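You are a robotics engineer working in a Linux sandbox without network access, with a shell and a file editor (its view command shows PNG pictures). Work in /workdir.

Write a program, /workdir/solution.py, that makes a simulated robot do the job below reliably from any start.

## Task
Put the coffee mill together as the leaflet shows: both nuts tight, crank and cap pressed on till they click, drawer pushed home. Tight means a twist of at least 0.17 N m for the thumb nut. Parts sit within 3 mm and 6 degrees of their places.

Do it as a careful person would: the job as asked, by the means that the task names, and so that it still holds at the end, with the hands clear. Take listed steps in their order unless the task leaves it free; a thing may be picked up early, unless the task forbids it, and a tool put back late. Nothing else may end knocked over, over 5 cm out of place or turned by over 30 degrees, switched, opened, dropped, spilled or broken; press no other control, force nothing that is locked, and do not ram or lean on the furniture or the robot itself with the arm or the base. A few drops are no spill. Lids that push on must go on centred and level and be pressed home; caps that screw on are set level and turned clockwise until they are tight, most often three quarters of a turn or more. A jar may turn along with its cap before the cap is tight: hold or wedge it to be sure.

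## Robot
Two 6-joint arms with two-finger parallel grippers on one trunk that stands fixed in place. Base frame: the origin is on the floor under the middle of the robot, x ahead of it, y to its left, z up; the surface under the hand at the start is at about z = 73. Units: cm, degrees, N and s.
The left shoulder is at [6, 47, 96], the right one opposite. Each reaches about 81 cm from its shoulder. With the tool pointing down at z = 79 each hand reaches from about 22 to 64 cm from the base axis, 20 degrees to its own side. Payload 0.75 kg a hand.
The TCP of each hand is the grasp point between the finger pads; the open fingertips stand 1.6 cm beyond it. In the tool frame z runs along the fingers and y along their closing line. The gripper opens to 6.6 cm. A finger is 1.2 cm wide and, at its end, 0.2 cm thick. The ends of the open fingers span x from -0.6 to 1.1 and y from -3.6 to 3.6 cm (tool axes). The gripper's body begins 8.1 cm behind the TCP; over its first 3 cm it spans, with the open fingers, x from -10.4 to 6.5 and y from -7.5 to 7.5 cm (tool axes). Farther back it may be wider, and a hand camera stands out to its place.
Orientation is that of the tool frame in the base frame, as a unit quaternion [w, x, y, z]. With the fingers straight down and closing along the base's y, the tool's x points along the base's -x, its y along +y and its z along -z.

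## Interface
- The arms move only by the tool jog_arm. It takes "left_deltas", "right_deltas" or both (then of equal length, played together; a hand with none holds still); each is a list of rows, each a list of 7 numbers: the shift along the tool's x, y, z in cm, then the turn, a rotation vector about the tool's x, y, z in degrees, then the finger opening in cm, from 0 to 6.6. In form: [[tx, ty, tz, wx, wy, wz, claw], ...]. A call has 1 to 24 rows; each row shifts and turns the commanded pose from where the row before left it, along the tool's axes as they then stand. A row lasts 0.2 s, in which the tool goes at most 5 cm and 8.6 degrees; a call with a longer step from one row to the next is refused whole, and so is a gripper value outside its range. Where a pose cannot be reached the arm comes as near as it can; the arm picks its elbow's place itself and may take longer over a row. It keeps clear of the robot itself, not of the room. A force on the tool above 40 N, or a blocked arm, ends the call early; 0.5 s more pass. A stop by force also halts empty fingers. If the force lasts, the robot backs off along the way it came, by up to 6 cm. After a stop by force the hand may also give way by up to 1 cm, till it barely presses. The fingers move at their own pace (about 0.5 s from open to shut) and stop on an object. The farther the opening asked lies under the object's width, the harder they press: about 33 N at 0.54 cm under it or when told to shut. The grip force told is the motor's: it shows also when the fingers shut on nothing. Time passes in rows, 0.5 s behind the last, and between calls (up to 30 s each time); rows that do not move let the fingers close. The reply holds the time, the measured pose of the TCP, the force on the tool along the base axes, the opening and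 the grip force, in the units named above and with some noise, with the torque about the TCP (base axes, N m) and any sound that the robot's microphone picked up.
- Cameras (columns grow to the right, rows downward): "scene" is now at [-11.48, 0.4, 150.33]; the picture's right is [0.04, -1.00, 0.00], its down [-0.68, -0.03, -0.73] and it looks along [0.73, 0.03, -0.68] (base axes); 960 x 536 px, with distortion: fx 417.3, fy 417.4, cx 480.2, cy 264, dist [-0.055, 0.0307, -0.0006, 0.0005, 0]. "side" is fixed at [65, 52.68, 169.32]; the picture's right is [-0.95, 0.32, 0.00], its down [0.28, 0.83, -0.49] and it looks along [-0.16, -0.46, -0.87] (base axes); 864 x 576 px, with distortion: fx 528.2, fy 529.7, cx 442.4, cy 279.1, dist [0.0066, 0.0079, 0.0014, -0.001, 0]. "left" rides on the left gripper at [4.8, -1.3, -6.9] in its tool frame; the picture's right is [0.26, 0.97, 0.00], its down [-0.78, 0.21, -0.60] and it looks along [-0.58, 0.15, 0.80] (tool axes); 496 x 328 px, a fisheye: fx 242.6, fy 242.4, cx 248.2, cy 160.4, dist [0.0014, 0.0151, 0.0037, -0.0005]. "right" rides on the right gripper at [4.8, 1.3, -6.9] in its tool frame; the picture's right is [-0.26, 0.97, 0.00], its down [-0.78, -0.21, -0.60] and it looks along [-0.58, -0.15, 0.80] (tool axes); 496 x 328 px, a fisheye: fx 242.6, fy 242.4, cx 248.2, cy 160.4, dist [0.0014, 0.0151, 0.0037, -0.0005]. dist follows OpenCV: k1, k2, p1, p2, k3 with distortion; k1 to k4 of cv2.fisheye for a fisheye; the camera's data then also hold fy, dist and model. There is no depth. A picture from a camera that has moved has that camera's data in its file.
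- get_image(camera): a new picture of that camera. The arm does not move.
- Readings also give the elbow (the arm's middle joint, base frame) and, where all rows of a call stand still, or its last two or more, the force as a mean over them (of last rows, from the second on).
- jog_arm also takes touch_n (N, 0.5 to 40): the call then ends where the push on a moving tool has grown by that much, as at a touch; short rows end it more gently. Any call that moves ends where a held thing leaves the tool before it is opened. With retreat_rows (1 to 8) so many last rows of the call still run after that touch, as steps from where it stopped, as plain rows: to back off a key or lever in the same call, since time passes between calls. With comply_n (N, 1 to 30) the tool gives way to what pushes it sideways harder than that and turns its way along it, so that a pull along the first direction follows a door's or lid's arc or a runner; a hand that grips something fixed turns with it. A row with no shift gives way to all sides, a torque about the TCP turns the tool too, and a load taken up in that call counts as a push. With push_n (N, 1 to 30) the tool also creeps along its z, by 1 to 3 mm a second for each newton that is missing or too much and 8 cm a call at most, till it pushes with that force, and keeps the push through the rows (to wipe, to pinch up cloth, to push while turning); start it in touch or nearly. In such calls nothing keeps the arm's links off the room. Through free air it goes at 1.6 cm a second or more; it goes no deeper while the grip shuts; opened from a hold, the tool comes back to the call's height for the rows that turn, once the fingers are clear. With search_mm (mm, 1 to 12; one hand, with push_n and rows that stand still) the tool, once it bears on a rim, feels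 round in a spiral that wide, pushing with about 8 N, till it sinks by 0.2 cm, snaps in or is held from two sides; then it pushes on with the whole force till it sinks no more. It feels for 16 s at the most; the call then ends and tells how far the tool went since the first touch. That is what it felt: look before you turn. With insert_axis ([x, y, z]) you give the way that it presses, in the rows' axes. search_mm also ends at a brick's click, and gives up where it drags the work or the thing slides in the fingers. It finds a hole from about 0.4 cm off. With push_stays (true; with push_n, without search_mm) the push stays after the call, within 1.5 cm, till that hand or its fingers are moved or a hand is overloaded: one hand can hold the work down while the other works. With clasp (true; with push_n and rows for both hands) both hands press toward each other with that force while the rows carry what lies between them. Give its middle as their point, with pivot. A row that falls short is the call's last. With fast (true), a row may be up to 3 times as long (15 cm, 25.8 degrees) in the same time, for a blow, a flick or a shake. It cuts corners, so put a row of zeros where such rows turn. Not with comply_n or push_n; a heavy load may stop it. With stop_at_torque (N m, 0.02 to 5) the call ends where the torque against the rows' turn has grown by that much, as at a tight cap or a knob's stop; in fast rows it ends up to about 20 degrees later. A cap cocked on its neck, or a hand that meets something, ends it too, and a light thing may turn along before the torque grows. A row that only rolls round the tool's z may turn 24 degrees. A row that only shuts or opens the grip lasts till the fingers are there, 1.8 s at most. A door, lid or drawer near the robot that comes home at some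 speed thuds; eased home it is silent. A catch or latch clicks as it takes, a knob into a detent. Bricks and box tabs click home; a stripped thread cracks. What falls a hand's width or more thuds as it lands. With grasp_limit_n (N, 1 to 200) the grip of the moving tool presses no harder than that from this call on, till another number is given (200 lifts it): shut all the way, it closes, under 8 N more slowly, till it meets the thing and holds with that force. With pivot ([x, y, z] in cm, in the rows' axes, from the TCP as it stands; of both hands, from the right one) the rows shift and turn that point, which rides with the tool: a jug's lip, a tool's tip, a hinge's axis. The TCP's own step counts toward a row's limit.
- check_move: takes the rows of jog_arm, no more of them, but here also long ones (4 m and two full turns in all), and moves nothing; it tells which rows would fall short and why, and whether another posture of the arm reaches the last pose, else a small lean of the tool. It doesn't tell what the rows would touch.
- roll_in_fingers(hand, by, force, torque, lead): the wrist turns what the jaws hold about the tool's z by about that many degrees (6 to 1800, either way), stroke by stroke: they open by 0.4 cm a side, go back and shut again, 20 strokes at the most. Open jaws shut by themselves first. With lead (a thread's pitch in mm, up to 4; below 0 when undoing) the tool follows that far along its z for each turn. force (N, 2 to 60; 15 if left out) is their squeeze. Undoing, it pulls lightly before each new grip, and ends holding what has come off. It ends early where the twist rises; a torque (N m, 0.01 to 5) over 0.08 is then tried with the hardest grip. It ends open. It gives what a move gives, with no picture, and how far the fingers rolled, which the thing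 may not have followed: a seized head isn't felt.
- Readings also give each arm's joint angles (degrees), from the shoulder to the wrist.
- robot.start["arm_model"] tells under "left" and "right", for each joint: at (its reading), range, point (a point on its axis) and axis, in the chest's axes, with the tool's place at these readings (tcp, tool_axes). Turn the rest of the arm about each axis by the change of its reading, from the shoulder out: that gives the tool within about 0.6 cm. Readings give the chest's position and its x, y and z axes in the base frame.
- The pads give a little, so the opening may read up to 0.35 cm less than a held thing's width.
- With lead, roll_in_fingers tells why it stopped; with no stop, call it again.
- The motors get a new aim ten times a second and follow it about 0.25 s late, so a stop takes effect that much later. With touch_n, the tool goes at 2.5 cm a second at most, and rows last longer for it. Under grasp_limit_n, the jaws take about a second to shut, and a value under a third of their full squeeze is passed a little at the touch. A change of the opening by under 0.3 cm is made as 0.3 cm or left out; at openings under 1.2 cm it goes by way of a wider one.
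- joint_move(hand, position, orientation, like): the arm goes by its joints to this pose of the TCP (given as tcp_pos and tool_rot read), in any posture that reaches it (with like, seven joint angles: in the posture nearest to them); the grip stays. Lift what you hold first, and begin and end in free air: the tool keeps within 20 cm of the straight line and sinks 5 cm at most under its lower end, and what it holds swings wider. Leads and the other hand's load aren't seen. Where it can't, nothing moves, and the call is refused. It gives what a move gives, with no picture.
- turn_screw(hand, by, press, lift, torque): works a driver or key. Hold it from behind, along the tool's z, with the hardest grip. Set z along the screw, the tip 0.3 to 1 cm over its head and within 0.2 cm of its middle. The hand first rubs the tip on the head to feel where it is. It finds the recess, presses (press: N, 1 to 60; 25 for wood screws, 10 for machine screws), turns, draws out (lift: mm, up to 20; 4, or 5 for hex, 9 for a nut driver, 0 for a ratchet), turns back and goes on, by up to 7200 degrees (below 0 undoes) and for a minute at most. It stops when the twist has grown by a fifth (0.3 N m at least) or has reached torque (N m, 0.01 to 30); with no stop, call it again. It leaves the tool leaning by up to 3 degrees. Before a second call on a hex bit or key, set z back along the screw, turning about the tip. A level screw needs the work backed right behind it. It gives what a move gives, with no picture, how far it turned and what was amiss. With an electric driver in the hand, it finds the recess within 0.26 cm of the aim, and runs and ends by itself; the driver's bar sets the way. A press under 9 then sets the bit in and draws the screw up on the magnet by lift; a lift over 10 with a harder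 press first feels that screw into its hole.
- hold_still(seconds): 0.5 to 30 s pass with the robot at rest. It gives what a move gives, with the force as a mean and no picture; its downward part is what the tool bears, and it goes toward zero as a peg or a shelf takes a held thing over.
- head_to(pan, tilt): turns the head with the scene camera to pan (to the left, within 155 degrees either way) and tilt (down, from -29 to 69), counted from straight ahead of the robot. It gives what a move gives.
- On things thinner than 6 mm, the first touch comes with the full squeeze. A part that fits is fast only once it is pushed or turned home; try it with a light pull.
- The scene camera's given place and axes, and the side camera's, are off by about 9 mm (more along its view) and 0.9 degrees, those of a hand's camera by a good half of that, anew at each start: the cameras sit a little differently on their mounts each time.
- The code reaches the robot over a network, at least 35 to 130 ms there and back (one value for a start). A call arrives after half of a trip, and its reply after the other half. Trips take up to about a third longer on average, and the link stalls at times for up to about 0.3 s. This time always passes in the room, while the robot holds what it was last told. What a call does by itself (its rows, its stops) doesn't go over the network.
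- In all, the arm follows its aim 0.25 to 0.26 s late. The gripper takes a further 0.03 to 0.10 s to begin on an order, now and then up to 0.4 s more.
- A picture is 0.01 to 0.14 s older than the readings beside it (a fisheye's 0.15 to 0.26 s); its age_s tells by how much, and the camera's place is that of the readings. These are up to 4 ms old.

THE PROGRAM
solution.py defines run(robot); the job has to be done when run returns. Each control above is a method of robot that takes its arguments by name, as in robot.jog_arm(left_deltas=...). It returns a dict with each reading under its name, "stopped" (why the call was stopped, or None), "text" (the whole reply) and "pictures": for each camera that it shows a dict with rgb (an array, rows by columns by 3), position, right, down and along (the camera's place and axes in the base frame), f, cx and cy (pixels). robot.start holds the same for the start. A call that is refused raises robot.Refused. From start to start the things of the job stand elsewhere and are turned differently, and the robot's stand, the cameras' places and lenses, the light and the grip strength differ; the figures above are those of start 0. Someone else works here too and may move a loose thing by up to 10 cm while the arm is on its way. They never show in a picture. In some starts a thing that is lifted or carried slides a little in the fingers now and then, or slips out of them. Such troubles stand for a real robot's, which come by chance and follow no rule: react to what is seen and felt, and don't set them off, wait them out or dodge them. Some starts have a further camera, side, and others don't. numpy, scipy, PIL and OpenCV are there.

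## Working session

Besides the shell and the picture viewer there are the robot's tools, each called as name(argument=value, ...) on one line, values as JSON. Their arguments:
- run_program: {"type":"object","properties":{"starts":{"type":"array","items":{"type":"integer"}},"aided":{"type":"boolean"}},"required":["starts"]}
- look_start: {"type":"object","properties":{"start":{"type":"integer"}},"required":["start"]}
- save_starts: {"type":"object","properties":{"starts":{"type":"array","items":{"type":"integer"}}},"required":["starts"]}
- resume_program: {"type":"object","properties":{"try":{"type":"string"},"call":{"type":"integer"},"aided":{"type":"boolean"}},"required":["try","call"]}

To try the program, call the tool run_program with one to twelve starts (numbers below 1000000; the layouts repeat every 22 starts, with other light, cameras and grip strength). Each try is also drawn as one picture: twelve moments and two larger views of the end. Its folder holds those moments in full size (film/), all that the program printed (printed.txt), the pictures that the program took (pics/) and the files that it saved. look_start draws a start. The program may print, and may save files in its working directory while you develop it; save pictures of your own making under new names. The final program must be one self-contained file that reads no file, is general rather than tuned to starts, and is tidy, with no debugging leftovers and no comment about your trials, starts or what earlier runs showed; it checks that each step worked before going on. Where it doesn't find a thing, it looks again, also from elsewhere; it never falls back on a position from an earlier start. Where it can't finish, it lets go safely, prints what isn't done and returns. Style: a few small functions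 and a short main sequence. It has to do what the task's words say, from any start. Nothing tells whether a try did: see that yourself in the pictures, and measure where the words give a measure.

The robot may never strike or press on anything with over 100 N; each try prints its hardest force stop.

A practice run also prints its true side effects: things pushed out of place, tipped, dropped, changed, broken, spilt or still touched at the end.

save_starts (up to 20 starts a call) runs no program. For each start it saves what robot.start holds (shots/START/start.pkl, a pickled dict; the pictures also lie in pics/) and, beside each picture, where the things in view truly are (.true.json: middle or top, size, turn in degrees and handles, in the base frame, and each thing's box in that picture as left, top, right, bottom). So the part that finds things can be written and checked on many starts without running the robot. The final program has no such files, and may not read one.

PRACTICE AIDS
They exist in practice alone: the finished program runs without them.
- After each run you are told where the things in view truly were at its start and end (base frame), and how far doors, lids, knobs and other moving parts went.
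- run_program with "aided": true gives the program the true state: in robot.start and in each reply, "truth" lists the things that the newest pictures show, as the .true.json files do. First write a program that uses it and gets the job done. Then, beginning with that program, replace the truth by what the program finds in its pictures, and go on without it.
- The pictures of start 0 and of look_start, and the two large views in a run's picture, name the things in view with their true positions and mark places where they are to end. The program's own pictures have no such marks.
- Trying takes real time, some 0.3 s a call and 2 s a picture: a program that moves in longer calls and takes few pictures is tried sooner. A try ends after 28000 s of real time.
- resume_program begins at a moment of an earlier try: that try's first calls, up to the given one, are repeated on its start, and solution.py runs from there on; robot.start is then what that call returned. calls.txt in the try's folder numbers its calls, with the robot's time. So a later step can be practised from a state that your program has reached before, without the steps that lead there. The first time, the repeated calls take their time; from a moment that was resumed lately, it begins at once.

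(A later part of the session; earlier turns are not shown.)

run_program(starts=[132,136,140,141,142,144,146,148,149,150,151,145], aided=true)

```text
start 132: the program ran to its end; ended at 2350 s after 1471 calls; force stops 0; side effects: none; picture: runs/044_start132/film.png
truly, at the start (base frame, cm): burr spindle middle [65.2, 10.2, 79.5], turned -70.0 degrees; burr ring middle [40.7, -2.2, 74.9], turned 144.0 degrees; bean hopper middle [59.3, -12.5, 77.2], turned -173.0 degrees; hopper lid middle [41.8, -26.8, 75.4], turned -149.0 degrees; setting collar middle [50.7, -37.4, 73.6], turned -27.0 degrees; grounds drawer middle [44.7, 13.8, 76.4], turned -93.0 degrees; thumb nut middle [48.7, -13.7, 75.3], turned -56.0 degrees; thumb nut middle [52.2, -25.7, 75.3], turned 2.0 degrees; mill crank middle [58.4, 36.0, 74.8], turned 25.0 degrees; spindle cap middle [63.4, -35.6, 73.9], turned 179.0 degrees; mill box middle [55.5, 0.5, 79.1], turned -90.0 degrees; coffee mill board middle [54.5, 0.5, 73.7], turned -90.0 degrees
truly, at the end (base frame, cm): burr spindle middle [55.4, 0.1, 87.1], turned -29.0 degrees; burr ring middle [55.3, 0.2, 83.6], turned -139.0 degrees; bean hopper middle [55.4, 0.2, 84.8], turned 132.0 degrees; hopper lid middle [55.4, 0.1, 87.7], turned 160.0 degrees; setting collar middle [55.4, 0.0, 89.2], turned -39.0 degrees; grounds drawer middle [52.6, 0.3, 77.4], turned -93.0 degrees; thumb nut middle [51.2, 4.8, 83.3], turned -69.0 degrees; thumb nut middle [59.5, -4.4, 83.3], turned -78.0 degrees; mill crank middle [55.1, -3.8, 91.5], turned -94.0 degrees; spindle cap middle [55.4, -0.1, 92.0], turned -32.0 degrees
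done

start 136: the program ran to its end; ended at 2351 s after 1401 calls; force stops 0; side effects: none; picture: runs/044_start136/film.png
truly, at the start (base frame, cm): burr spindle middle [63.1, 30.9, 79.5], turned -25.0 degrees; burr ring middle [52.4, 17.1, 75.3], turned 165.0 degrees; bean hopper middle [54.5, -14.5, 77.2], turned 0.0 degrees; hopper lid middle [65.4, -22.4, 75.4], turned 101.0 degrees; setting collar middle [53.6, -29.9, 75.1], turned -69.0 degrees; grounds drawer middle [40.2, 12.3, 76.2], turned 136.0 degrees; thumb nut middle [43.9, -8.5, 75.3], turned -16.0 degrees; thumb nut middle [42.8, -22.9, 75.3], turned 58.0 degrees; mill crank middle [53.8, 26.0, 75.6], turned 140.0 degrees; spindle cap middle [43.8, -4.3, 75.4], turned -162.0 degrees; mill box middle [55.5, 0.5, 79.1], turned -90.0 degrees; coffee mill board middle [54.5, 0.5, 73.7], turned -90.0 degrees
truly, at the end (base frame, cm): burr spindle middle [55.8, -0.1, 87.1], turned -33.0 degrees; burr ring middle [55.8, 0.0, 83.6], turned -149.0 degrees; bean hopper middle [55.8, -0.1, 84.8], turned -45.0 degrees; hopper lid middle [55.8, -0.1, 87.7], turned 112.0 degrees; setting collar middle [55.7, -0.1, 89.2], turned -77.0 degrees; grounds drawer middle [53.0, -0.1, 77.4], turned -89.0 degrees; thumb nut middle [51.3, 4.3, 83.3], turned -136.0 degrees; thumb nut middle [60.2, -4.4, 83.3], turned -24.0 degrees; mill crank middle [55.8, -3.9, 91.5], turned -90.0 degrees; spindle cap middle [55.8, -0.2, 92.0], turned -134.0 degrees
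done

start 140: the program ran to its end; ended at 2442 s after 1423 calls; force stops 0; side effects: none; picture: runs/044_start140/film.png
truly, at the start (base frame, cm): burr spindle middle [60.3, 25.4, 79.5], turned 105.0 degrees; burr ring middle [40.5, 19.9, 74.8], turned -160.0 degrees; bean hopper middle [54.0, -10.3, 77.2], turned 179.0 degrees; hopper lid middle [67.4, -17.0, 75.3], turned -158.0 degrees; setting collar middle [53.7, -26.8, 75.1], turned -90.0 degrees; grounds drawer middle [42.3, 0.3, 76.4], turned -10.0 degrees; thumb nut middle [40.4, -14.8, 74.0], turned 87.0 degrees; thumb nut middle [52.3, -37.9, 73.8], turned 120.0 degrees; mill crank middle [51.3, 37.7, 75.6], turned 89.0 degrees; spindle cap middle [43.7, -26.5, 75.4], turned -40.0 degrees; mill box middle [55.5, 0.5, 79.1], turned -90.0 degrees
truly, at the end (base frame, cm): burr spindle middle [55.6, 0.2, 87.1], turned 6.0 degrees; burr ring middle [55.6, 0.3, 83.6], turned -17.0 degrees; bean hopper middle [55.7, 0.3, 84.8], turned 136.0 degrees; hopper lid middle [55.6, 0.2, 87.7], turned -132.0 degrees; setting collar middle [55.6, 0.2, 89.2], turned -31.0 degrees; grounds drawer middle [52.9, 0.3, 77.4], turned -90.0 degrees; thumb nut middle [51.2, 4.7, 83.3], turned -102.0 degrees; thumb nut middle [60.0, -4.1, 83.3], turned 24.0 degrees; mill crank middle [55.6, -3.6, 91.5], turned -90.0 degrees; spindle cap middle [55.6, 0.1, 92.0], turned 74.0 degrees
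done

start 141: the program ran to its end; ended at 2778 s after 1552 calls; force stops 0; side effects: none; picture: runs/044_start141/film.png
truly, at the start (base frame, cm): burr spindle middle [65.5, 24.0, 79.5], turned 1.0 degrees; burr ring middle [51.4, 6.1, 75.3], turned -105.0 degrees; bean hopper middle [54.5, -19.5, 77.2], turned 0.0 degrees; hopper lid middle [42.0, -24.4, 75.4], turned -27.0 degrees; setting collar middle [42.7, -37.8, 75.1], turned -78.0 degrees; grounds drawer middle [42.1, 18.6, 76.4], turned 167.0 degrees; thumb nut middle [42.3, -6.9, 75.3], turned -63.0 degrees; thumb nut middle [64.0, -35.4, 75.3], turned -116.0 degrees; mill crank middle [54.6, 27.8, 75.4], turned -59.0 degrees; spindle cap middle [63.9, -27.9, 75.4], turned 104.0 degrees; mill box middle [55.5, -4.5, 79.1], turned -90.0 degrees; coffee mill board middle [54.5, -4.5, 73.7], turned -90.0 degrees
truly, at the end (base frame, cm): burr spindle middle [55.5, -5.4, 87.1], turned -35.0 degrees; burr ring middle [55.5, -5.2, 83.6], turned -84.0 degrees; bean hopper middle [55.5, -5.3, 84.8], turned -44.0 degrees; hopper lid middle [55.5, -5.4, 87.7], turned 96.0 degrees; setting collar middle [55.5, -5.4, 89.2], turned -120.0 degrees; grounds drawer middle [52.7, -5.2, 77.4], turned -90.0 degrees; thumb nut middle [59.9, -9.6, 83.3], turned -11.0 degrees; thumb nut middle [51.0, -0.9, 83.3], turned -113.0 degrees; mill crank middle [55.5, -9.3, 91.5], turned -90.0 degrees; spindle cap middle [55.5, -5.6, 92.1], turned 132.0 degrees
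done

start 142: the program ran to its end; ended at 2501 s after 1506 calls; force stops 0; side effects: none; picture: runs/044_start142/film.png
truly, at the start (base frame, cm): burr spindle middle [58.2, 34.5, 79.5], turned -148.0 degrees; burr ring middle [43.9, 29.2, 75.3], turned -117.0 degrees; bean hopper middle [40.8, -19.5, 77.1], turned -17.0 degrees; hopper lid middle [58.7, -33.6, 75.4], turned -87.0 degrees; setting collar middle [50.2, -36.1, 74.5], turned 87.0 degrees; grounds drawer middle [41.1, 1.8, 76.4], turned 102.0 degrees; thumb nut middle [43.2, -8.8, 75.3], turned -93.0 degrees; thumb nut middle [68.5, -18.9, 74.0], turned -39.0 degrees; mill crank middle [55.5, 21.0, 75.6], turned -102.0 degrees; spindle cap middle [42.4, -27.5, 75.4], turned -179.0 degrees; mill box middle [55.5, 0.5, 79.1], turned -90.0 degrees; coffee mill board middle [54.5, 0.5, 73.7], turned -90.0 degrees
truly, at the end (base frame, cm): burr spindle middle [55.1, 0.2, 87.1], turned 86.0 degrees; burr ring middle [55.0, 0.3, 83.6], turned -87.0 degrees; bean hopper middle [55.1, 0.3, 84.8], turned -52.0 degrees; hopper lid middle [55.1, 0.2, 87.7], turned -28.0 degrees; setting collar middle [55.1, 0.2, 89.2], turned -155.0 degrees; grounds drawer middle [52.3, 0.5, 77.4], turned -96.0 degrees; thumb nut middle [58.9, -4.5, 83.3], turned -34.0 degrees; thumb nut middle [51.2, 5.2, 83.3], turned -79.0 degrees; mill crank middle [54.7, -3.6, 91.5], turned -97.0 degrees; spindle cap middle [55.1, 0.1, 92.0], turned -108.0 degrees
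Setback: the setting collar does not sit in its place.
done

start 144: the program ran to its end; ended at 2556 s after 1489 calls; force stops 0; side effects: none; picture: runs/044_start144/film.png
truly, at the start (base frame, cm): burr spindle middle [55.3, 21.0, 79.5], turned 111.0 degrees; burr ring middle [50.0, 22.0, 75.3], turned -90.0 degrees; bean hopper middle [50.8, -18.2, 77.2], turned -1.0 degrees; hopper lid middle [66.8, -14.7, 75.4], turned 157.0 degrees; setting collar middle [42.3, -28.6, 75.1], turned -3.0 degrees; grounds drawer middle [40.1, 17.2, 76.1], turned -158.0 degrees; thumb nut middle [62.1, -21.8, 75.3], turned 125.0 degrees; thumb nut middle [43.5, 3.7, 75.3], turned -90.0 degrees; mill crank middle [53.6, 29.4, 75.6], turned -121.0 degrees; spindle cap middle [42.4, -11.9, 75.4], turned -7.0 degrees; mill box middle [55.5, 0.5, 79.1], turned -90.0 degrees; coffee mill board middle [54.5, 0.5, 73.7], turned -90.0 degrees
truly, at the end (base frame, cm): burr spindle middle [54.8, -0.2, 87.1], turned 7.0 degrees; burr ring middle [54.8, -0.1, 83.6], turned -27.0 degrees; bean hopper middle [54.8, -0.1, 84.8], turned -51.0 degrees; hopper lid middle [54.8, -0.2, 87.7], turned 124.0 degrees; setting collar middle [54.8, -0.3, 89.2], turned -50.0 degrees; grounds drawer middle [52.1, 0.2, 77.4], turned -96.0 degrees; thumb nut middle [50.9, 4.7, 83.3], turned 41.0 degrees; thumb nut middle [58.7, -5.0, 83.3], turned -85.0 degrees; mill crank middle [54.4, -4.1, 91.5], turned -96.0 degrees; spindle cap middle [54.8, -0.4, 92.0], turned -81.0 degrees
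done

start 146: the program ran to its end; ended at 2353 s after 1421 calls; force stops 0; side effects: none; picture: runs/044_start146/film.png
truly, at the start (base frame, cm): burr spindle middle [60.8, 33.2, 79.5], turned 7.0 degrees; burr ring middle [45.1, 6.2, 75.3], turned -93.0 degrees; bean hopper middle [60.8, -12.4, 77.2], turned -8.0 degrees; hopper lid middle [53.7, -35.6, 74.9], turned 114.0 degrees; setting collar middle [60.6, -28.1, 75.1], turned -136.0 degrees; grounds drawer middle [40.2, 23.5, 76.1], turned -15.0 degrees; thumb nut middle [42.9, -5.9, 75.3], turned 49.0 degrees; thumb nut middle [65.5, -34.1, 75.3], turned 92.0 degrees; mill crank middle [52.6, 29.3, 75.6], turned -64.0 degrees; spindle cap middle [46.8, -11.1, 75.4], turned 76.0 degrees; mill box middle [55.5, 0.5, 79.1], turned -90.0 degrees; coffee mill board middle [54.5, 0.5, 73.7], turned -90.0 degrees
truly, at the end (base frame, cm): burr spindle middle [56.0, 0.1, 87.1], turned 6.0 degrees; burr ring middle [55.9, 0.2, 83.6], turned -167.0 degrees; bean hopper middle [55.9, 0.2, 84.8], turned -44.0 degrees; hopper lid middle [56.0, 0.2, 87.7], turned -165.0 degrees; setting collar middle [56.0, 0.1, 89.2], turned -146.0 degrees; grounds drawer middle [53.1, 0.1, 77.4], turned -88.0 degrees; thumb nut middle [51.4, 4.5, 83.3], turned -62.0 degrees; thumb nut middle [60.4, -4.1, 83.3], turned 87.0 degrees; mill crank middle [56.1, -3.7, 91.5], turned -89.0 degrees; spindle cap middle [56.0, 0.0, 92.0], turned 112.0 degrees
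done

start 148: the program ran to its end; ended at 2416 s after 1432 calls; force stops 0; side effects: none; picture: runs/044_start148/film.png
truly, at the start (base frame, cm): burr spindle middle [59.9, 25.1, 79.5], turned 52.0 degrees; burr ring middle [42.8, 4.1, 75.3], turned -105.0 degrees; bean hopper middle [53.8, -10.9, 77.2], turned -1.0 degrees; hopper lid middle [50.2, -24.9, 75.4], turned 94.0 degrees; setting collar middle [60.6, -21.6, 75.1], turned 48.0 degrees; grounds drawer middle [46.4, 20.0, 76.4], turned -28.0 degrees; thumb nut middle [40.3, -3.5, 74.0], turned -45.0 degrees; thumb nut middle [42.8, -16.8, 75.3], turned -169.0 degrees; mill crank middle [54.4, 30.7, 75.6], turned -28.0 degrees; spindle cap middle [56.7, -34.4, 75.4], turned 117.0 degrees; mill box middle [55.5, 0.5, 79.1], turned -90.0 degrees; coffee mill board middle [54.5, 0.5, 73.7], turned -90.0 degrees
truly, at the end (base frame, cm): burr spindle middle [55.6, 0.2, 87.1], turned -11.0 degrees; burr ring middle [55.5, 0.3, 83.6], turned -171.0 degrees; bean hopper middle [55.6, 0.2, 84.8], turned -48.0 degrees; hopper lid middle [55.5, 0.2, 87.7], turned 143.0 degrees; setting collar middle [55.5, 0.1, 89.2], turned 86.0 degrees; grounds drawer middle [52.7, 0.3, 77.4], turned -91.0 degrees; thumb nut middle [59.7, -4.3, 83.3], turned -155.0 degrees; thumb nut middle [51.3, 4.8, 83.3], turned -170.0 degrees; mill crank middle [55.5, -3.7, 91.5], turned -91.0 degrees; spindle cap middle [55.5, 0.0, 92.0], turned -179.0 degrees
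done

start 149: the program ran to its end; ended at 2791 s after 1626 calls; force stops 0; side effects: none; picture: runs/044_start149/film.png
truly, at the start (base frame, cm): burr spindle middle [62.9, 21.1, 79.5], turned -159.0 degrees; burr ring middle [44.2, 30.4, 75.3], turned -161.0 degrees; bean hopper middle [43.3, -13.4, 77.2], turned -1.0 degrees; hopper lid middle [67.1, -11.8, 75.4], turned 75.0 degrees; setting collar middle [56.4, -32.1, 75.1], turned -72.0 degrees; grounds drawer middle [46.6, 17.5, 76.4], turned -108.0 degrees; thumb nut middle [45.8, -2.9, 75.3], turned -101.0 degrees; thumb nut middle [45.8, 7.6, 75.3], turned 8.0 degrees; mill crank middle [58.2, 30.1, 75.6], turned -67.0 degrees; spindle cap middle [43.4, -32.9, 75.4], turned 90.0 degrees; mill box middle [55.5, 0.5, 79.1], turned -90.0 degrees; coffee mill board middle [54.5, 0.5, 73.7], turned -90.0 degrees
truly, at the end (base frame, cm): burr spindle middle [55.2, 0.0, 87.1], turned -115.0 degrees; burr ring middle [55.1, 0.1, 83.6], turned 84.0 degrees; bean hopper middle [55.2, 0.1, 84.8], turned -52.0 degrees; hopper lid middle [55.2, 0.0, 87.7], turned 94.0 degrees; setting collar middle [55.2, 0.0, 89.2], turned -79.0 degrees; grounds drawer middle [52.4, 0.3, 77.4], turned -96.0 degrees; thumb nut middle [51.2, 4.9, 83.3], turned -130.0 degrees; thumb nut middle [59.0, -4.7, 83.3], turned 10.0 degrees; mill crank middle [54.7, -3.8, 91.5], turned -97.0 degrees; spindle cap middle [55.2, -0.1, 92.0], turned 170.0 degrees
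Setback: the burr spindle would not go on.
done

start 150: the program ran to its end; ended at 2692 s after 1547 calls; force stops 0; side effects: none; picture: runs/044_start150/film.png
truly, at the start (base frame, cm): burr spindle middle [63.9, 9.8, 79.5], turned -162.0 degrees; burr ring middle [49.8, 24.3, 75.3], turned 72.0 degrees; bean hopper middle [54.5, -14.5, 77.2], turned 0.0 degrees; hopper lid middle [59.8, -25.0, 75.4], turned 72.0 degrees; setting collar middle [41.6, -22.6, 75.1], turned 44.0 degrees; grounds drawer middle [51.4, 13.4, 76.4], turned -90.0 degrees; thumb nut middle [44.3, -11.0, 75.3], turned -87.0 degrees; thumb nut middle [42.6, 0.2, 75.3], turned -81.0 degrees; mill crank middle [58.0, 39.6, 74.1], turned 62.0 degrees; spindle cap middle [66.6, -30.0, 75.4], turned 74.0 degrees; mill box middle [55.5, 0.5, 79.1], turned -90.0 degrees; coffee mill board middle [54.5, 0.5, 73.7], turned -90.0 degrees
truly, at the end (base frame, cm): burr spindle middle [55.3, 0.0, 87.1], turned -175.0 degrees; burr ring middle [55.2, 0.0, 83.6], turned 80.0 degrees; bean hopper middle [55.3, 0.0, 84.8], turned -47.0 degrees; hopper lid middle [55.3, 0.0, 87.7], turned 118.0 degrees; setting collar middle [55.3, 0.0, 89.2], turned 109.0 degrees; grounds drawer middle [52.6, 0.1, 77.4], turned -92.0 degrees; thumb nut middle [51.1, 4.7, 83.3], turned -93.0 degrees; thumb nut middle [59.5, -4.5, 83.3], turned -56.0 degrees; mill crank middle [55.2, -3.9, 91.5], turned -92.0 degrees; spindle cap middle [55.3, -0.1, 92.2], turned 114.0 degrees
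Setback: no free way for the left arm.
done

start 151: the program ran to its end; ended at 2766 s after 1526 calls; force stops 0; side effects: none; picture: runs/044_start151/film.png
truly, at the start (base frame, cm): burr spindle middle [65.1, 10.6, 79.5], turned -49.0 degrees; burr ring middle [47.0, 35.0, 75.3], turned -28.0 degrees; bean hopper middle [54.5, -14.5, 77.2], turned 0.0 degrees; hopper lid middle [61.1, -34.3, 75.4], turned -123.0 degrees; setting collar middle [41.9, -17.3, 75.1], turned -93.0 degrees; grounds drawer middle [46.8, 24.3, 76.4], turned 67.0 degrees; thumb nut middle [45.9, -3.2, 75.3], turned -175.0 degrees; thumb nut middle [69.2, -17.7, 74.2], turned -91.0 degrees; mill crank middle [54.5, 37.2, 74.9], turned -71.0 degrees; spindle cap middle [63.1, -8.6, 75.4], turned 65.0 degrees; mill box middle [55.5, 0.5, 79.1], turned -90.0 degrees; coffee mill board middle [54.5, 0.5, 73.7], turned -90.0 degrees
truly, at the end (base frame, cm): burr spindle middle [55.9, 0.4, 87.1], turned -65.0 degrees; burr ring middle [55.8, 0.5, 83.6], turned -28.0 degrees; bean hopper middle [55.9, 0.5, 84.8], turned -49.0 degrees; hopper lid middle [55.9, 0.4, 87.7], turned -121.0 degrees; setting collar middle [55.9, 0.3, 89.2], turned 3.0 degrees; grounds drawer middle [53.2, 0.8, 77.4], turned -94.0 degrees; thumb nut middle [60.0, -4.1, 83.3], turned -146.0 degrees; thumb nut middle [51.8, 5.3, 83.3], turned -108.0 degrees; mill crank middle [55.6, -3.5, 91.5], turned -94.0 degrees; spindle cap middle [55.9, 0.2, 92.1], turned 29.0 degrees
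done

start 145: the program ran to its end; ended at 2710 s after 1492 calls; force stops 0; side effects: none; picture: runs/044_start145/film.png
truly, at the start (base frame, cm): burr spindle middle [62.4, 28.6, 79.5], turned -67.0 degrees; burr ring middle [50.0, 17.0, 75.3], turned -90.0 degrees; bean hopper middle [64.0, -35.2, 77.2], turned -144.0 degrees; hopper lid middle [51.2, -31.7, 75.4], turned -178.0 degrees; setting collar middle [40.7, -7.9, 74.5], turned -140.0 degrees; grounds drawer middle [50.1, -19.1, 76.4], turned 49.0 degrees; thumb nut middle [47.8, -40.6, 74.0], turned -111.0 degrees; thumb nut middle [42.1, -1.9, 75.3], turned 48.0 degrees; mill crank middle [62.9, 14.6, 75.6], turned 92.0 degrees; spindle cap middle [64.8, -6.9, 75.4], turned -26.0 degrees; mill box middle [55.5, -4.5, 79.1], turned -90.0 degrees; coffee mill board middle [54.5, -4.5, 73.7], turned -90.0 degrees
truly, at the end (base frame, cm): burr spindle middle [55.6, -4.6, 87.1], turned -118.0 degrees; burr ring middle [55.6, -4.5, 83.6], turned -173.0 degrees; bean hopper middle [55.6, -4.6, 84.8], turned -45.0 degrees; hopper lid middle [55.6, -4.6, 87.7], turned 109.0 degrees; setting collar middle [55.6, -4.7, 89.2], turned 119.0 degrees; grounds drawer middle [52.8, -4.4, 77.4], turned -90.0 degrees; thumb nut middle [51.2, -0.1, 83.3], turned -50.0 degrees; thumb nut middle [60.0, -8.9, 83.3], turned 76.0 degrees; mill crank middle [55.8, -8.6, 91.4], turned -88.0 degrees; spindle cap middle [55.6, -4.9, 92.1], turned -62.0 degrees
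done
```

```bash
cd /workdir; f(){ grep -v "followed\|stroke\|jog\|study" runs/044_start$1/log.txt | grep -B$2 -A$3 "TROUBLE in assemble" | sed 's/lean.*mill/mill/; s/ M \[[^]]*\]//' | cut -c1-200; }; f 142 14 8; echo; f 149 36 3; echo; f 150 10 8
```

```text
1042 2130  149   measure setting collar off [-0.14 -0.16  3.5  -0.5   0.28 -0.11] sup 0.73 box 0.77 mill [-0.49 -0.25 -6.18] true [-0.2 -0.1 18.1] tilt 0 yaw -154.0 err [ 0.01 -0.02  0.11]
1046 2132  149   eased True 4 [ 0.14  0.16 -0.52] left [-0.07  0.09  0.16  0.23 -0.04  0.18]
1048 2133  149   measure setting collar off [ 0.09 -0.12  2.89 -0.24  0.11 -0.11] sup 0.75 box 0.75 mill [-0.53 -0.25 -6.15] true [ 0.   0.  17.3] tilt 0 yaw -154.0 err [ 0.04 -0.08  0.3 ]
1048 2133  149 > pass_gate 1.28
1052 2136  150   measure setting collar off [ 0.   -0.05  2.65 -0.41  0.08  0.05] sup 0.74 box 0.70 mill [-0.5  -0.22 -6.26] true [ 0.   0.  17.3] tilt 0 yaw -154.0 err [-0.07 -0.04  0.06]
1063 2140  150   eased True 11 [-0.    0.05 -1.02] left [ 0.02 -0.06  0.08  0.17  0.16  0.09]
1065 2141  150   measure setting collar off [-0.08 -0.03  1.5  -0.02  0.04  0.15] sup 0.78 box 0.70 mill [-0.52 -0.19 -6.29] true [-0.1  0.1 16.1] tilt 0 yaw -154.0 err [ 0.01 -0.14  0.11]
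1074 2146  150   eased True 9 [ 0.08  0.03 -0.72] left [-0.05  0.01 -0.01  0.31 -0.24  0.12]
1076 2147  151   measure setting collar off [-0.04 -0.01  0.78 -0.25  0.16  0.1 ] sup 0.78 box 0.71 mill [-0.49 -0.19 -6.37] true [ 0.   0.  15.4] tilt 0 yaw -155.0 err [-0.06 -0.05  0.09]
1078 2149  151   measure setting collar off [-0.06 -0.02  0.78 -0.26  0.22  0.14] sup 0.77 box 0.70 mill [-0.48 -0.19 -6.39] true [-0.   0.1 15.4] tilt 0 yaw -155.0 err [-0.05 -0.13  0.09]
1083 2152  151   eased False 5 [ 0.06  0.02 -1.08] left [-0.06 -0.08 -0.4  -0.28  0.66 -0.24]
1085 2154  151   measure setting collar off [ 0.02  0.05  0.06  0.31 -0.92  0.26] sup 0.72 box 0.73 mill [-0.47 -0.19 -6.35] true [ 0.1  0.1 14.7] tilt 1 yaw -154.0 err [-0.07 -0.06  0.07]
1085 2154  151 > let_go 
1090 2158  152   sits setting collar False [1.25 0.03] sup 0.74 166 true [-0.   0.1 14.7] tilt 0 yaw -154.0 err [-0.02 -0.09  0.08]
1090 2158  152 TROUBLE in assemble the setting collar does not sit in its place
1090 2158  152 > recover 
1098 2163  152 > assemble 
1098 2163  152 > locate 
1100 2164  152   overview mill [-0.48 -0.24 -6.5 ] sup 0.67 board [55.52  0.24 74.29] true [-0.5 -0.2 -6. ]
1107 2170  153   identify setting collar True sup 0.78 like 0.57 [55.1   0.03 88.56] tilt 0.8@128 yaw -7.2 true [-0.   0.1 14.7] tilt 0 yaw -154.0 err [ 0.05 -0.07  0.14]
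1107 2171  154   sits setting collar True [0.13 0.02] sup 0.77 188 true [-0.   0.1 14.7] tilt 0 yaw -154.0 err [ 0.01 -0.1   0.01]
1107 2171  154 CHECKPOINT 7 call 1107
1107 2171  154 > assemble 

 111  350   61   eased True 7 [ 0.05 -0.04 -1.27] left [ 0.04 -0.08  0.11 -0.39 -0.45  0.06]
 112  351   61 > lift 
 114  357   62 > insert 
 118  364   62 > pass_gate 0.72
 124  379   62   measure burr spindle off [ 0.83 -0.45  3.5  -3.18 -4.5  -0.23] sup 0.22 box 0.58 mill [0.06 0.05 0.2 ] true [ 0.   0.  13.2] tilt 18 yaw -136.0 err [ 0.17 -0.17  2.84]
 127  382   62   eased False 3 [-0.83  0.45 -2.43] left [-0.2   0.08 -2.54  1.09  1.17  0.11]
 129  385   62   measure burr spindle off [ 0.16 -0.06  3.47 -0.65 -0.18 -0.2 ] sup 0.22 box 0.59 mill [0.05 0.04 0.32] true [-0.2  0.1 13.2] tilt 16 yaw -137.0 err [ 0.08 -0.1   2.84]
 133  388   62   eased False 4 [-0.16  0.06 -3.25] left [-0.17  0.03 -3.21  0.42  0.62 -0.06]
 135  392   62   measure burr spindle off [ 0.14 -0.04  3.42  0.04  0.61 -0.09] sup 0.24 box 0.58 mill [0.04 0.02 0.33] true [-0.2  0.1 13.2] tilt 16 yaw -137.0 err [ 0.14 -0.15  2.8 ]
 139  413   62   measure burr spindle off [ 0.24  0.    3.38  0.79  1.64 -0.14] sup 0.25 box 0.56 mill [-0.    0.01  0.43] true [-0.1  0.1 13.2] tilt 17 yaw -137.0 err [ 0.22 -0.16  2.75]
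 142  419   63   measure burr spindle off [ 0.27 -0.01  3.39 -0.24 -0.84  0.24] sup 0.25 box 0.55 mill [0.02 0.01 0.43] true [-0.1  0.1 13.2] tilt 16 yaw -137.0 err [ 0.04 -0.09  2.76]
 145  423   63   eased False 3 [-0.27  0.01 -2.32] left [-0.08 -0.05 -2.35  0.12  0.4   0.02]
 147  425   63   measure burr spindle off [ 0.19 -0.    3.37 -0.36 -0.93 -0.06] sup 0.24 box 0.56 mill [0.02 0.02 0.42] true [-0.2  0.1 13.2] tilt 16 yaw -137.0 err [ 0.05 -0.06  2.74]
 151  429   63   eased False 4 [-0.19  0.   -3.15] left [-0.08 -0.02 -3.16  0.23  0.36 -0.35]
 153  431   63   measure burr spindle off [ 0.17  0.01  3.35 -0.08 -0.1   0.39] sup 0.25 box 0.56 mill [0.02 0.02 0.39] true [-0.2  0.1 13.2] tilt 16 yaw -137.0 err [ 0.1  -0.08  2.72]
 157  455   63   measure burr spindle off [ 0.26 -0.08  3.25  0.58  1.46 -0.22] sup 0.26 box 0.55 mill [0.01 0.04 0.34] true [-0.1  0.1 13.2] tilt 17 yaw -138.0 err [ 0.22 -0.23  2.63]
 160  461   63   measure burr spindle off [ 0.22 -0.04  3.33 -0.87 -1.24  0.28] sup 0.24 box 0.57 mill [0.01 0.04 0.36] true [-0.2  0.1 13.2] tilt 15 yaw -138.0 err [ 0.05 -0.06  2.7 ]
 163  464   63   eased False 3 [-0.22  0.04 -2.26] left [-0.2   0.11 -2.22  0.54  0.66  0.12]
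 165  467   64   measure burr spindle off [ 0.27 -0.08  3.3  -0.61 -1.7  -0.08] sup 0.27 box 0.56 mill [0.02 0.03 0.37] true [-0.1  0.1 13.2] tilt 16 yaw -138.0 err [-0.05 -0.12  2.67]
 169  471   64   eased False 4 [-0.27  0.08 -3.08] left [-0.14 -0.   -3.08  0.39  0.4   0.14]
 171  473   64   measure burr spindle off [ 0.24 -0.06  3.33 -0.35 -0.29 -0.16] sup 0.26 box 0.56 mill [0.   0.03 0.42] true [-0.1  0.1 13.2] tilt 16 yaw -138.0 err [ 0.05 -0.12  2.7 ]
 175  498   64   measure burr spindle off [-0.68 -0.52  3.5  -0.51 -0.02 -0.03] sup 0.26 box 0.56 mill [ 0.07 -0.01  0.3 ] true [-1.  -0.4 13.4] tilt 15 yaw -139.0 err [ 0.07 -0.09  2.68]
 178  502   64   measure burr spindle off [-0.5  -0.81  3.44 -0.67 -1.15 -0.28] sup 0.26 box 0.56 mill [0.04 0.04 0.15] true [-0.9 -0.6 13.4] tilt 16 yaw -139.0 err [ 0.03 -0.15  2.61]
 181  505   64   eased False 3 [ 0.5   0.81 -2.37] left [-0.16  0.16 -2.18  0.72  0.41 -0.08]
 183  509   65   measure burr spindle off [ 0.03 -0.32  1.57 -0.01  2.81  0.03] sup 0.28 box 0.58 mill [0.03 0.06 0.21] true [-0.4 -0.1 13.3] tilt 19 yaw -138.0 err [ 0.41 -0.21  0.85]
 187  513   65   eased False 4 [-0.03  0.32 -1.35] left [ 0.12  0.31 -1.36  0.08  0.15  0.68]
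 189  516   65   measure burr spindle off [-0.28 -0.2   1.59  0.37  0.41 -0.42] sup 0.28 box 0.56 mill [0.02 0.06 0.06] true [-0.7 -0.1 13.3] tilt 16 yaw -140.0 err [ 0.19 -0.13  0.86]
 193  539   65   measure burr spindle off [ 0.09 -0.18  1.19  0.53  0.92  0.48] sup 0.28 box 0.55 mill [-0.02  0.06 -0.04] true [-0.3 -0.1 13.3] tilt 20 yaw -137.0 err [ 0.21 -0.12  0.47]
 196  544   66   measure burr spindle off [-0.69  0.16  1.13  2.22  2.3  -0.49] sup 0.34 box 0.59 mill [-0.02  0.05  0.06] true [-0.8  0.  13.4] tilt 15 yaw -139.0 err [ 0.05 -0.03  0.3 ]
 203  550   66   eased True 7 [ 0.69 -0.16 -0.06] left [-0.05 -0.14  0.13 -0.1  -0.3  -0.05]
 205  552   66   measure burr spindle off [-0.2   0.38  0.75  2.41  2.79  0.11] sup 0.36 box 0.58 mill [-0.03  0.05  0.13] true [-0.3  0.2 13.2] tilt 15 yaw -138.0 err [ 0.08 -0.03  0.12]
 210  557   66   eased False 5 [ 0.2  -0.38 -0.53] left [-0.2   0.12 -0.44  0.36  0.5   0.3 ]
 212  560   66   measure burr spindle off [ 0.08  0.13  0.65  1.69  0.29 -0.11] sup 0.33 box 0.57 mill [-0.04  0.07  0.  ] true [-0.3  0.1 13.3] tilt 15 yaw -138.0 err [ 0.14 -0.12 -0.08]
 216  584   66   measure burr spindle off [-0.46  0.17  0.79  1.81 -1.91 -0.39] sup 0.27 box 0.58 mill [-0.07  0.03  0.12] true [-0.7 -0.1 13.4] tilt 13 yaw -137.0 err [-0.19  0.12 -0.05]
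 216  584   66 TROUBLE in pass_gate the burr spindle would not go on
 216  584   66 TROUBLE in insert the burr spindle would not go on
 216  584   66 TROUBLE in assemble the burr spindle would not go on
 216  584   66 > recover 
 217  585   66 > lift 
 222  592   66 > set_down 

1354 2472  182 > assemble 
1354 2472  182 > locate 
1357 2475  183   overview mill [-0.14 -0.47 -2.2 ] sup 0.61 board [55.48  0.95 74.34] true [-0.2 -0.4 -2. ]
1362 2483  184   identify grounds drawer True sup 0.60 like 0.60 [56.9  13.86 74.36] tilt 0.2@-168 yaw -89.8 true [-4.5 13.3  1.9] tilt 0 yaw -90.0 err [-0.09 -0.04  0.06]
1362 2483  184 > fetch 
1362 2483  184 > pick left grounds drawer tilt 18 az 0 ^ depth 0.90
1374 2491  185   eased True 5 [ 0.05 -0.14 -1.17] left [ 0.08 -0.04  0.14 -0.08 -0.14  0.02]
1375 2492  185 > lift 
1377 2496  186 > insert 
1377 2499  187 TROUBLE in insert no free way for the left arm
1377 2499  187 TROUBLE in assemble no free way for the left arm
1377 2499  187 > recover 
1378 2501  187 > lift 
1380 2503  187 > set_down 
1393 2514  187   eased False 8 [-0.18  0.03 -1.63] left [ 0.01  0.08 -0.21  0.51 -0.27  0.03]
1393 2514  187 > let_go 
1398 2518  187 > assemble 
1398 2518  187 > locate 
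1400 2519  187   overview mill [-0.13 -0.47 -2.18] sup 0.61 board [55.47  0.95 74.33] true [-0.2 -0.4 -2. ]
```

```bash
cd /workdir && grep -v "followed\|study" runs/044_start150/log.txt | sed -n '/CHECKPOINT 8/,/CHECKPOINT 9/p' | sed -n '/pass_gate/,$p' | sed 's/lean.*mill/mill/; s/ M \[[^]]*\]//' | cut -c1-190 | tail -50; grep -h "crank yaw [-0-9]" runs/044*/log.txt | cut -c1-110; grep -c retrack runs/044*/log.txt
```

```text
1309 2420  173    jog l 24 claw 6.6  pos [54.58, 10.06, 97.0] F [-13.9, 5.9, -1.5] gap 6.57 0.1 
1310 2420  173    jog l 4 claw 6.6  pos [55.69, 6.71, 94.86] F [-15.4, 6.9, -0.1] gap 6.57 0.1 
1311 2421  173    jog r 4 claw 0.0  pos [54.84, 0.13, 94.95] F [1.3, 2.1, 2.6] gap 1.67 32.6 
1313 2436  179   retrack [-0.1  -0.19  0.58] 6.9 s box 0.67 [('hopper', 87, 0.68), ('mb nut', 56, 0.75), ('er lid', 112, 0.74), ('collar', 107, 0.69), (' crank', 370, 0.54)]
1313 2436  179   measure spindle cap off [ 0.12  0.19  2.08 -0.49  0.18 -0.95] sup 0.59 box 0.67 mill [-0.2  -0.67 -1.64] true [ 0.1 -0.1 19.4] tilt 1 yaw 117.0 err [0.02 0.18 0.18]
1314 2439  180    jog r 1 claw 0.0  pos [54.53, 0.03, 93.98] F [10.4, 14.7, -2.2] gap 1.67 32.9 
1314 2439  180   eased True 1 [-0.12 -0.19 -0.73] left [ 0.14 -0.11  0.2   0.78 -0.6   0.42]
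1316 2440  180   measure spindle cap off [-0.18  0.07  0.99 -0.1  -0.53 -0.52] sup 0.61 box 0.66 mill [-0.2  -0.63 -1.57] true [-0.2 -0.2 18.5] tilt 1 yaw 117.0 err [ 0.02  0.15 -0.01]
1317 2441  180    jog r 1 claw 0.0  pos [54.73, -0.08, 93.79] F [1.5, 0.3, 0.3] gap 1.67 33.1 
1318 2442  180    jog r 1 claw 0.0  pos [54.71, -0.11, 93.69] F [-8.9, -10.0, -0.5] gap 1.67 32.9 
1319 2443  180    jog r 1 claw 0.0  pos [54.72, -0.11, 93.57] F [-8.2, -10.2, -0.2] gap 1.67 32.7 
1320 2444  180    jog r 1 claw 0.0  pos [54.73, -0.07, 93.47] F [-3.3, -3.9, 0.6] gap 1.67 32.8 
1320 2444  180   eased True 4 [ 0.18 -0.07 -0.49] left [-0.    0.04  0.06  0.03  0.14  0.19]
1322 2445  180   measure spindle cap off [ 0.05 -0.06  0.48 -0.36  0.63 -0.55] sup 0.66 box 0.66 mill [-0.24 -0.64 -1.34] true [ 0.  -0.3 17.9] tilt 0 yaw 118.0 err [0.06 0.15 0.08]
1324 2448  181   measure spindle cap off [ 0.06 -0.16  0.47 -0.25  0.65 -0.58] sup 0.67 box 0.67 mill [-0.25 -0.64 -1.29] true [ 0.  -0.3 17.9] tilt 0 yaw 118.0 err [0.06 0.15 0.07]
1325 2450  181    jog r 1 claw 0.0  pos [54.71, 0.01, 93.45] F [-4.9, -5.7, 1.2] gap 1.67 32.3 
1325 2450  181   eased True 1 [-0.06  0.16 -0.02] left [-0.07  0.08  0.01  0.31 -0.52  0.52]
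1327 2452  181   measure spindle cap off [ 0.01 -0.12  0.47 -0.52  0.72 -0.38] sup 0.65 box 0.68 mill [-0.25 -0.64 -1.32] true [ 0.  -0.2 17.9] tilt 0 yaw 118.0 err [0.02 0.09 0.07]
1327 2452  182 > let_go 
1328 2453  182    jog r 2 claw 0.0  pos [54.69, -0.09, 93.44] F [-1.0, -3.2, -1.9] gap 1.67 32.8 
1329 2454  182    jog r 2 claw 3.2  pos [54.72, -0.09, 93.49] F [-2.0, -3.0, -0.4] gap 3.15 0.1 
1330 2455  182    jog r 6 claw 3.2  pos [54.66, -0.11, 97.72] F [1.3, 1.7, -5.0] gap 3.15 0.1 
1332 2456  182   sits spindle cap True [0.13 0.22] sup 0.70 100 true [ 0.  -0.4 17.7] tilt 2 yaw 117.0 err [-0.01  0.4  -0.07]
1332 2456  182 > press_home 
1333 2458  182    jog r 24 claw 3.2  pos [33.63, -40.48, 103.93] F [7.5, 2.2, 0.6] gap 3.15 0.1 
1334 2458  182    jog r 1 claw 3.2  pos [33.54, -40.48, 103.91] F [7.1, 2.2, 2.0] gap 3.15 0.1 
1335 2459  182    jog l 2 claw 3.0  pos [55.74, 6.6, 94.76] F [-6.0, 2.9, 0.4] gap 2.96 0.1 
1336 2459  182    jog l 4 claw 3.0  pos [55.13, 6.94, 99.73] F [18.3, -8.7, 0.6] gap 2.96 0.1 
1337 2460  182    jog l 16 claw 3.0  pos [54.82, 0.41, 99.2] F [12.3, -11.7, 0.3] gap 2.96 0.0 
1338 2461  182    jog l 4 claw 3.0  pos [54.86, 0.32, 97.13] F [2.1, -0.5, 3.3] gap 2.96 0.2 
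1339 2461  182   top [-0.05 -0.12  0.18  0.93  0.08 -0.  ] sup 0.77 true [ 0.  -0.4 17.7] tilt 2 yaw 117.0 err [-0.07  0.27 -0.02]
1340 2462  182    jog l 1 claw 3.0  pos [54.91, 0.28, 96.77] F [-1.5, 0.6, 2.9] gap 2.96 0.0 
1341 2462  182    jog l 1 claw 3.0  pos [54.9, 0.19, 96.21] F [3.5, -3.4, 3.2] gap 2.96 0.1 
1342 2462  182    jog l 1 claw 3.0  pos [54.92, 0.25, 96.12] F [-2.1, 2.8, 1.9] gap 2.96 0.1 
1343 2462  182    jog l 1 claw 3.0  pos [55.0, 0.23, 95.8] F [-2.2, 2.5, 1.1] gap 2.96 0.1 
1343 2462  182   eased True 4 [ 0.17 -0.12 -1.2 ] left [-0.06 -0.03  0.18  0.03  0.03  0.02]
1344 2463  182    jog l 2 claw 0.0  pos [55.01, 0.21, 95.77] F [-1.9, 2.6, 1.3] gap 0.0 25.8 
1345 2463  182    jog l 1 claw 0.0  pos [54.96, 0.18, 95.51] F [2.5, -2.0, 3.6] gap 0.0 25.4 
1346 2463  182    jog l 1 claw 0.0  pos [54.96, 0.18, 95.33] F [1.7, -1.0, 3.5] gap 0.0 25.6 
1347 2464  182    jog l 1 claw 0.0  pos [55.0, 0.17, 95.23] F [5.0, -3.9, 5.2] gap 0.0 25.9 
1348 2465  182    jog l 1 claw 0.0  pos [55.02, 0.15, 95.23] F [3.5, -3.9, 5.4] gap 0.0 25.7 
1349 2466  182    jog l 1 claw 0.0  pos [55.1, 0.09, 95.17] F [9.6, -7.9, 8.1] gap 0.0 25.7 
1349 2466  182   eased False 5 [-0.08 -0.02 -1.19] left [-0.17  0.14 -0.59  0.54  0.62 -0.07]
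1350 2467  182    jog l 1 claw 0.0  pos [55.0, -0.06, 95.04] F [8.9, -9.2, 5.5] gap 0.0 25.5 
1351 2468  182    jog l 1 claw 0.0  pos [54.65, -0.13, 94.42] F [-3.0, 1.6, 4.4] gap 0.0 25.8 !!['heard: snap']
1352 2469  182    jog l 2 claw 0.0  pos [54.52, -0.2, 94.35] F [0.9, 0.1, -1.7] gap 0.0 25.5 
1352 2469  182   pressed 1 3 left tilt 42 az -37 [-3.0, 1.6, 4.4]
1353 2470  182    jog l 2 claw 3.0  pos [53.6, -1.13, 94.45] F [-1.8, -1.6, -1.3] gap 2.96 0.1 
1354 2472  182    jog l 6 claw 3.0  pos [53.47, -1.09, 98.42] F [2.1, -1.5, -4.9] gap 3.0 0.0 
1354 2472  182 CHECKPOINT 9 call 1354
1468 2348  183   crank yaw -0.6 sup 0.62 true [-0.1 -4.  17. ] tilt 2 yaw -94.0 err [ 0.04  0.11 -0.15] [{'nam
1397 2425  197   crank yaw -1.4 sup 0.53 true [ 0.  -3.9 17. ] tilt 1 yaw -90.0 err [-0.06  0.02 -0.04] [{'nam
1419 2574  186   crank yaw -0.2 sup 0.59 true [ 0.  -3.9 17. ] tilt 1 yaw -90.0 err [-0.04  0.05 -0.09] [{'nam
1548 2770  234   crank yaw -0.4 sup 0.55 true [ 0. -4. 17.] tilt 2 yaw -90.0 err [-0.01  0.07 -0.13] [{'name':
1502 2527  200   crank yaw 0.2 sup 0.61 true [ 0.1 -3.9 17. ] tilt 1 yaw -97.0 err [-0.09  0.05 -0.11] [{'name
1486 2724  193   crank yaw 0.5 sup 0.62 true [ 0. -4. 17.] tilt 2 yaw -96.0 err [-0.02  0.13 -0.17] [{'name': 
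1489 2814  201   crank yaw 2.3 sup 0.56 true [ 0.2 -4.1 16.9] tilt 3 yaw -88.0 err [-0.02  0.16 -0.1 ] [{'name
1418 2541  190   crank yaw -0.3 sup 0.65 true [ 0.1 -3.9 17. ] tilt 1 yaw -89.0 err [-0.15  0.04 -0.11] [{'nam
1429 2521  196   crank yaw 0.6 sup 0.57 true [ 0.1 -3.9 17. ] tilt 1 yaw -91.0 err [-0.03  0.06 -0.06] [{'name
1623 2788  208   crank yaw -0.5 sup 0.66 true [ 0.  -3.9 17. ] tilt 2 yaw -97.0 err [-0.09  0.05 -0.15] [{'nam
1543 2663  214   crank yaw 0.3 sup 0.62 true [ 0. -4. 17.] tilt 2 yaw -92.0 err [-0.01  0.13 -0.2 ] [{'name': 
1523 2765  216   crank yaw 0.2 sup 0.57 true [-0.  -4.1 17. ] tilt 2 yaw -94.0 err [ 0.01  0.2  -0.13] [{'name
runs/044_start132/log.txt:0
runs/044_start136/log.txt:2
runs/044_start140/log.txt:1
runs/044_start141/log.txt:2
runs/044_start142/log.txt:0
runs/044_start144/log.txt:0
runs/044_start145/log.txt:0
runs/044_start146/log.txt:1
runs/044_start148/log.txt:1
runs/044_start149/log.txt:0
runs/044_start150/log.txt:1
runs/044_start151/log.txt:2
```

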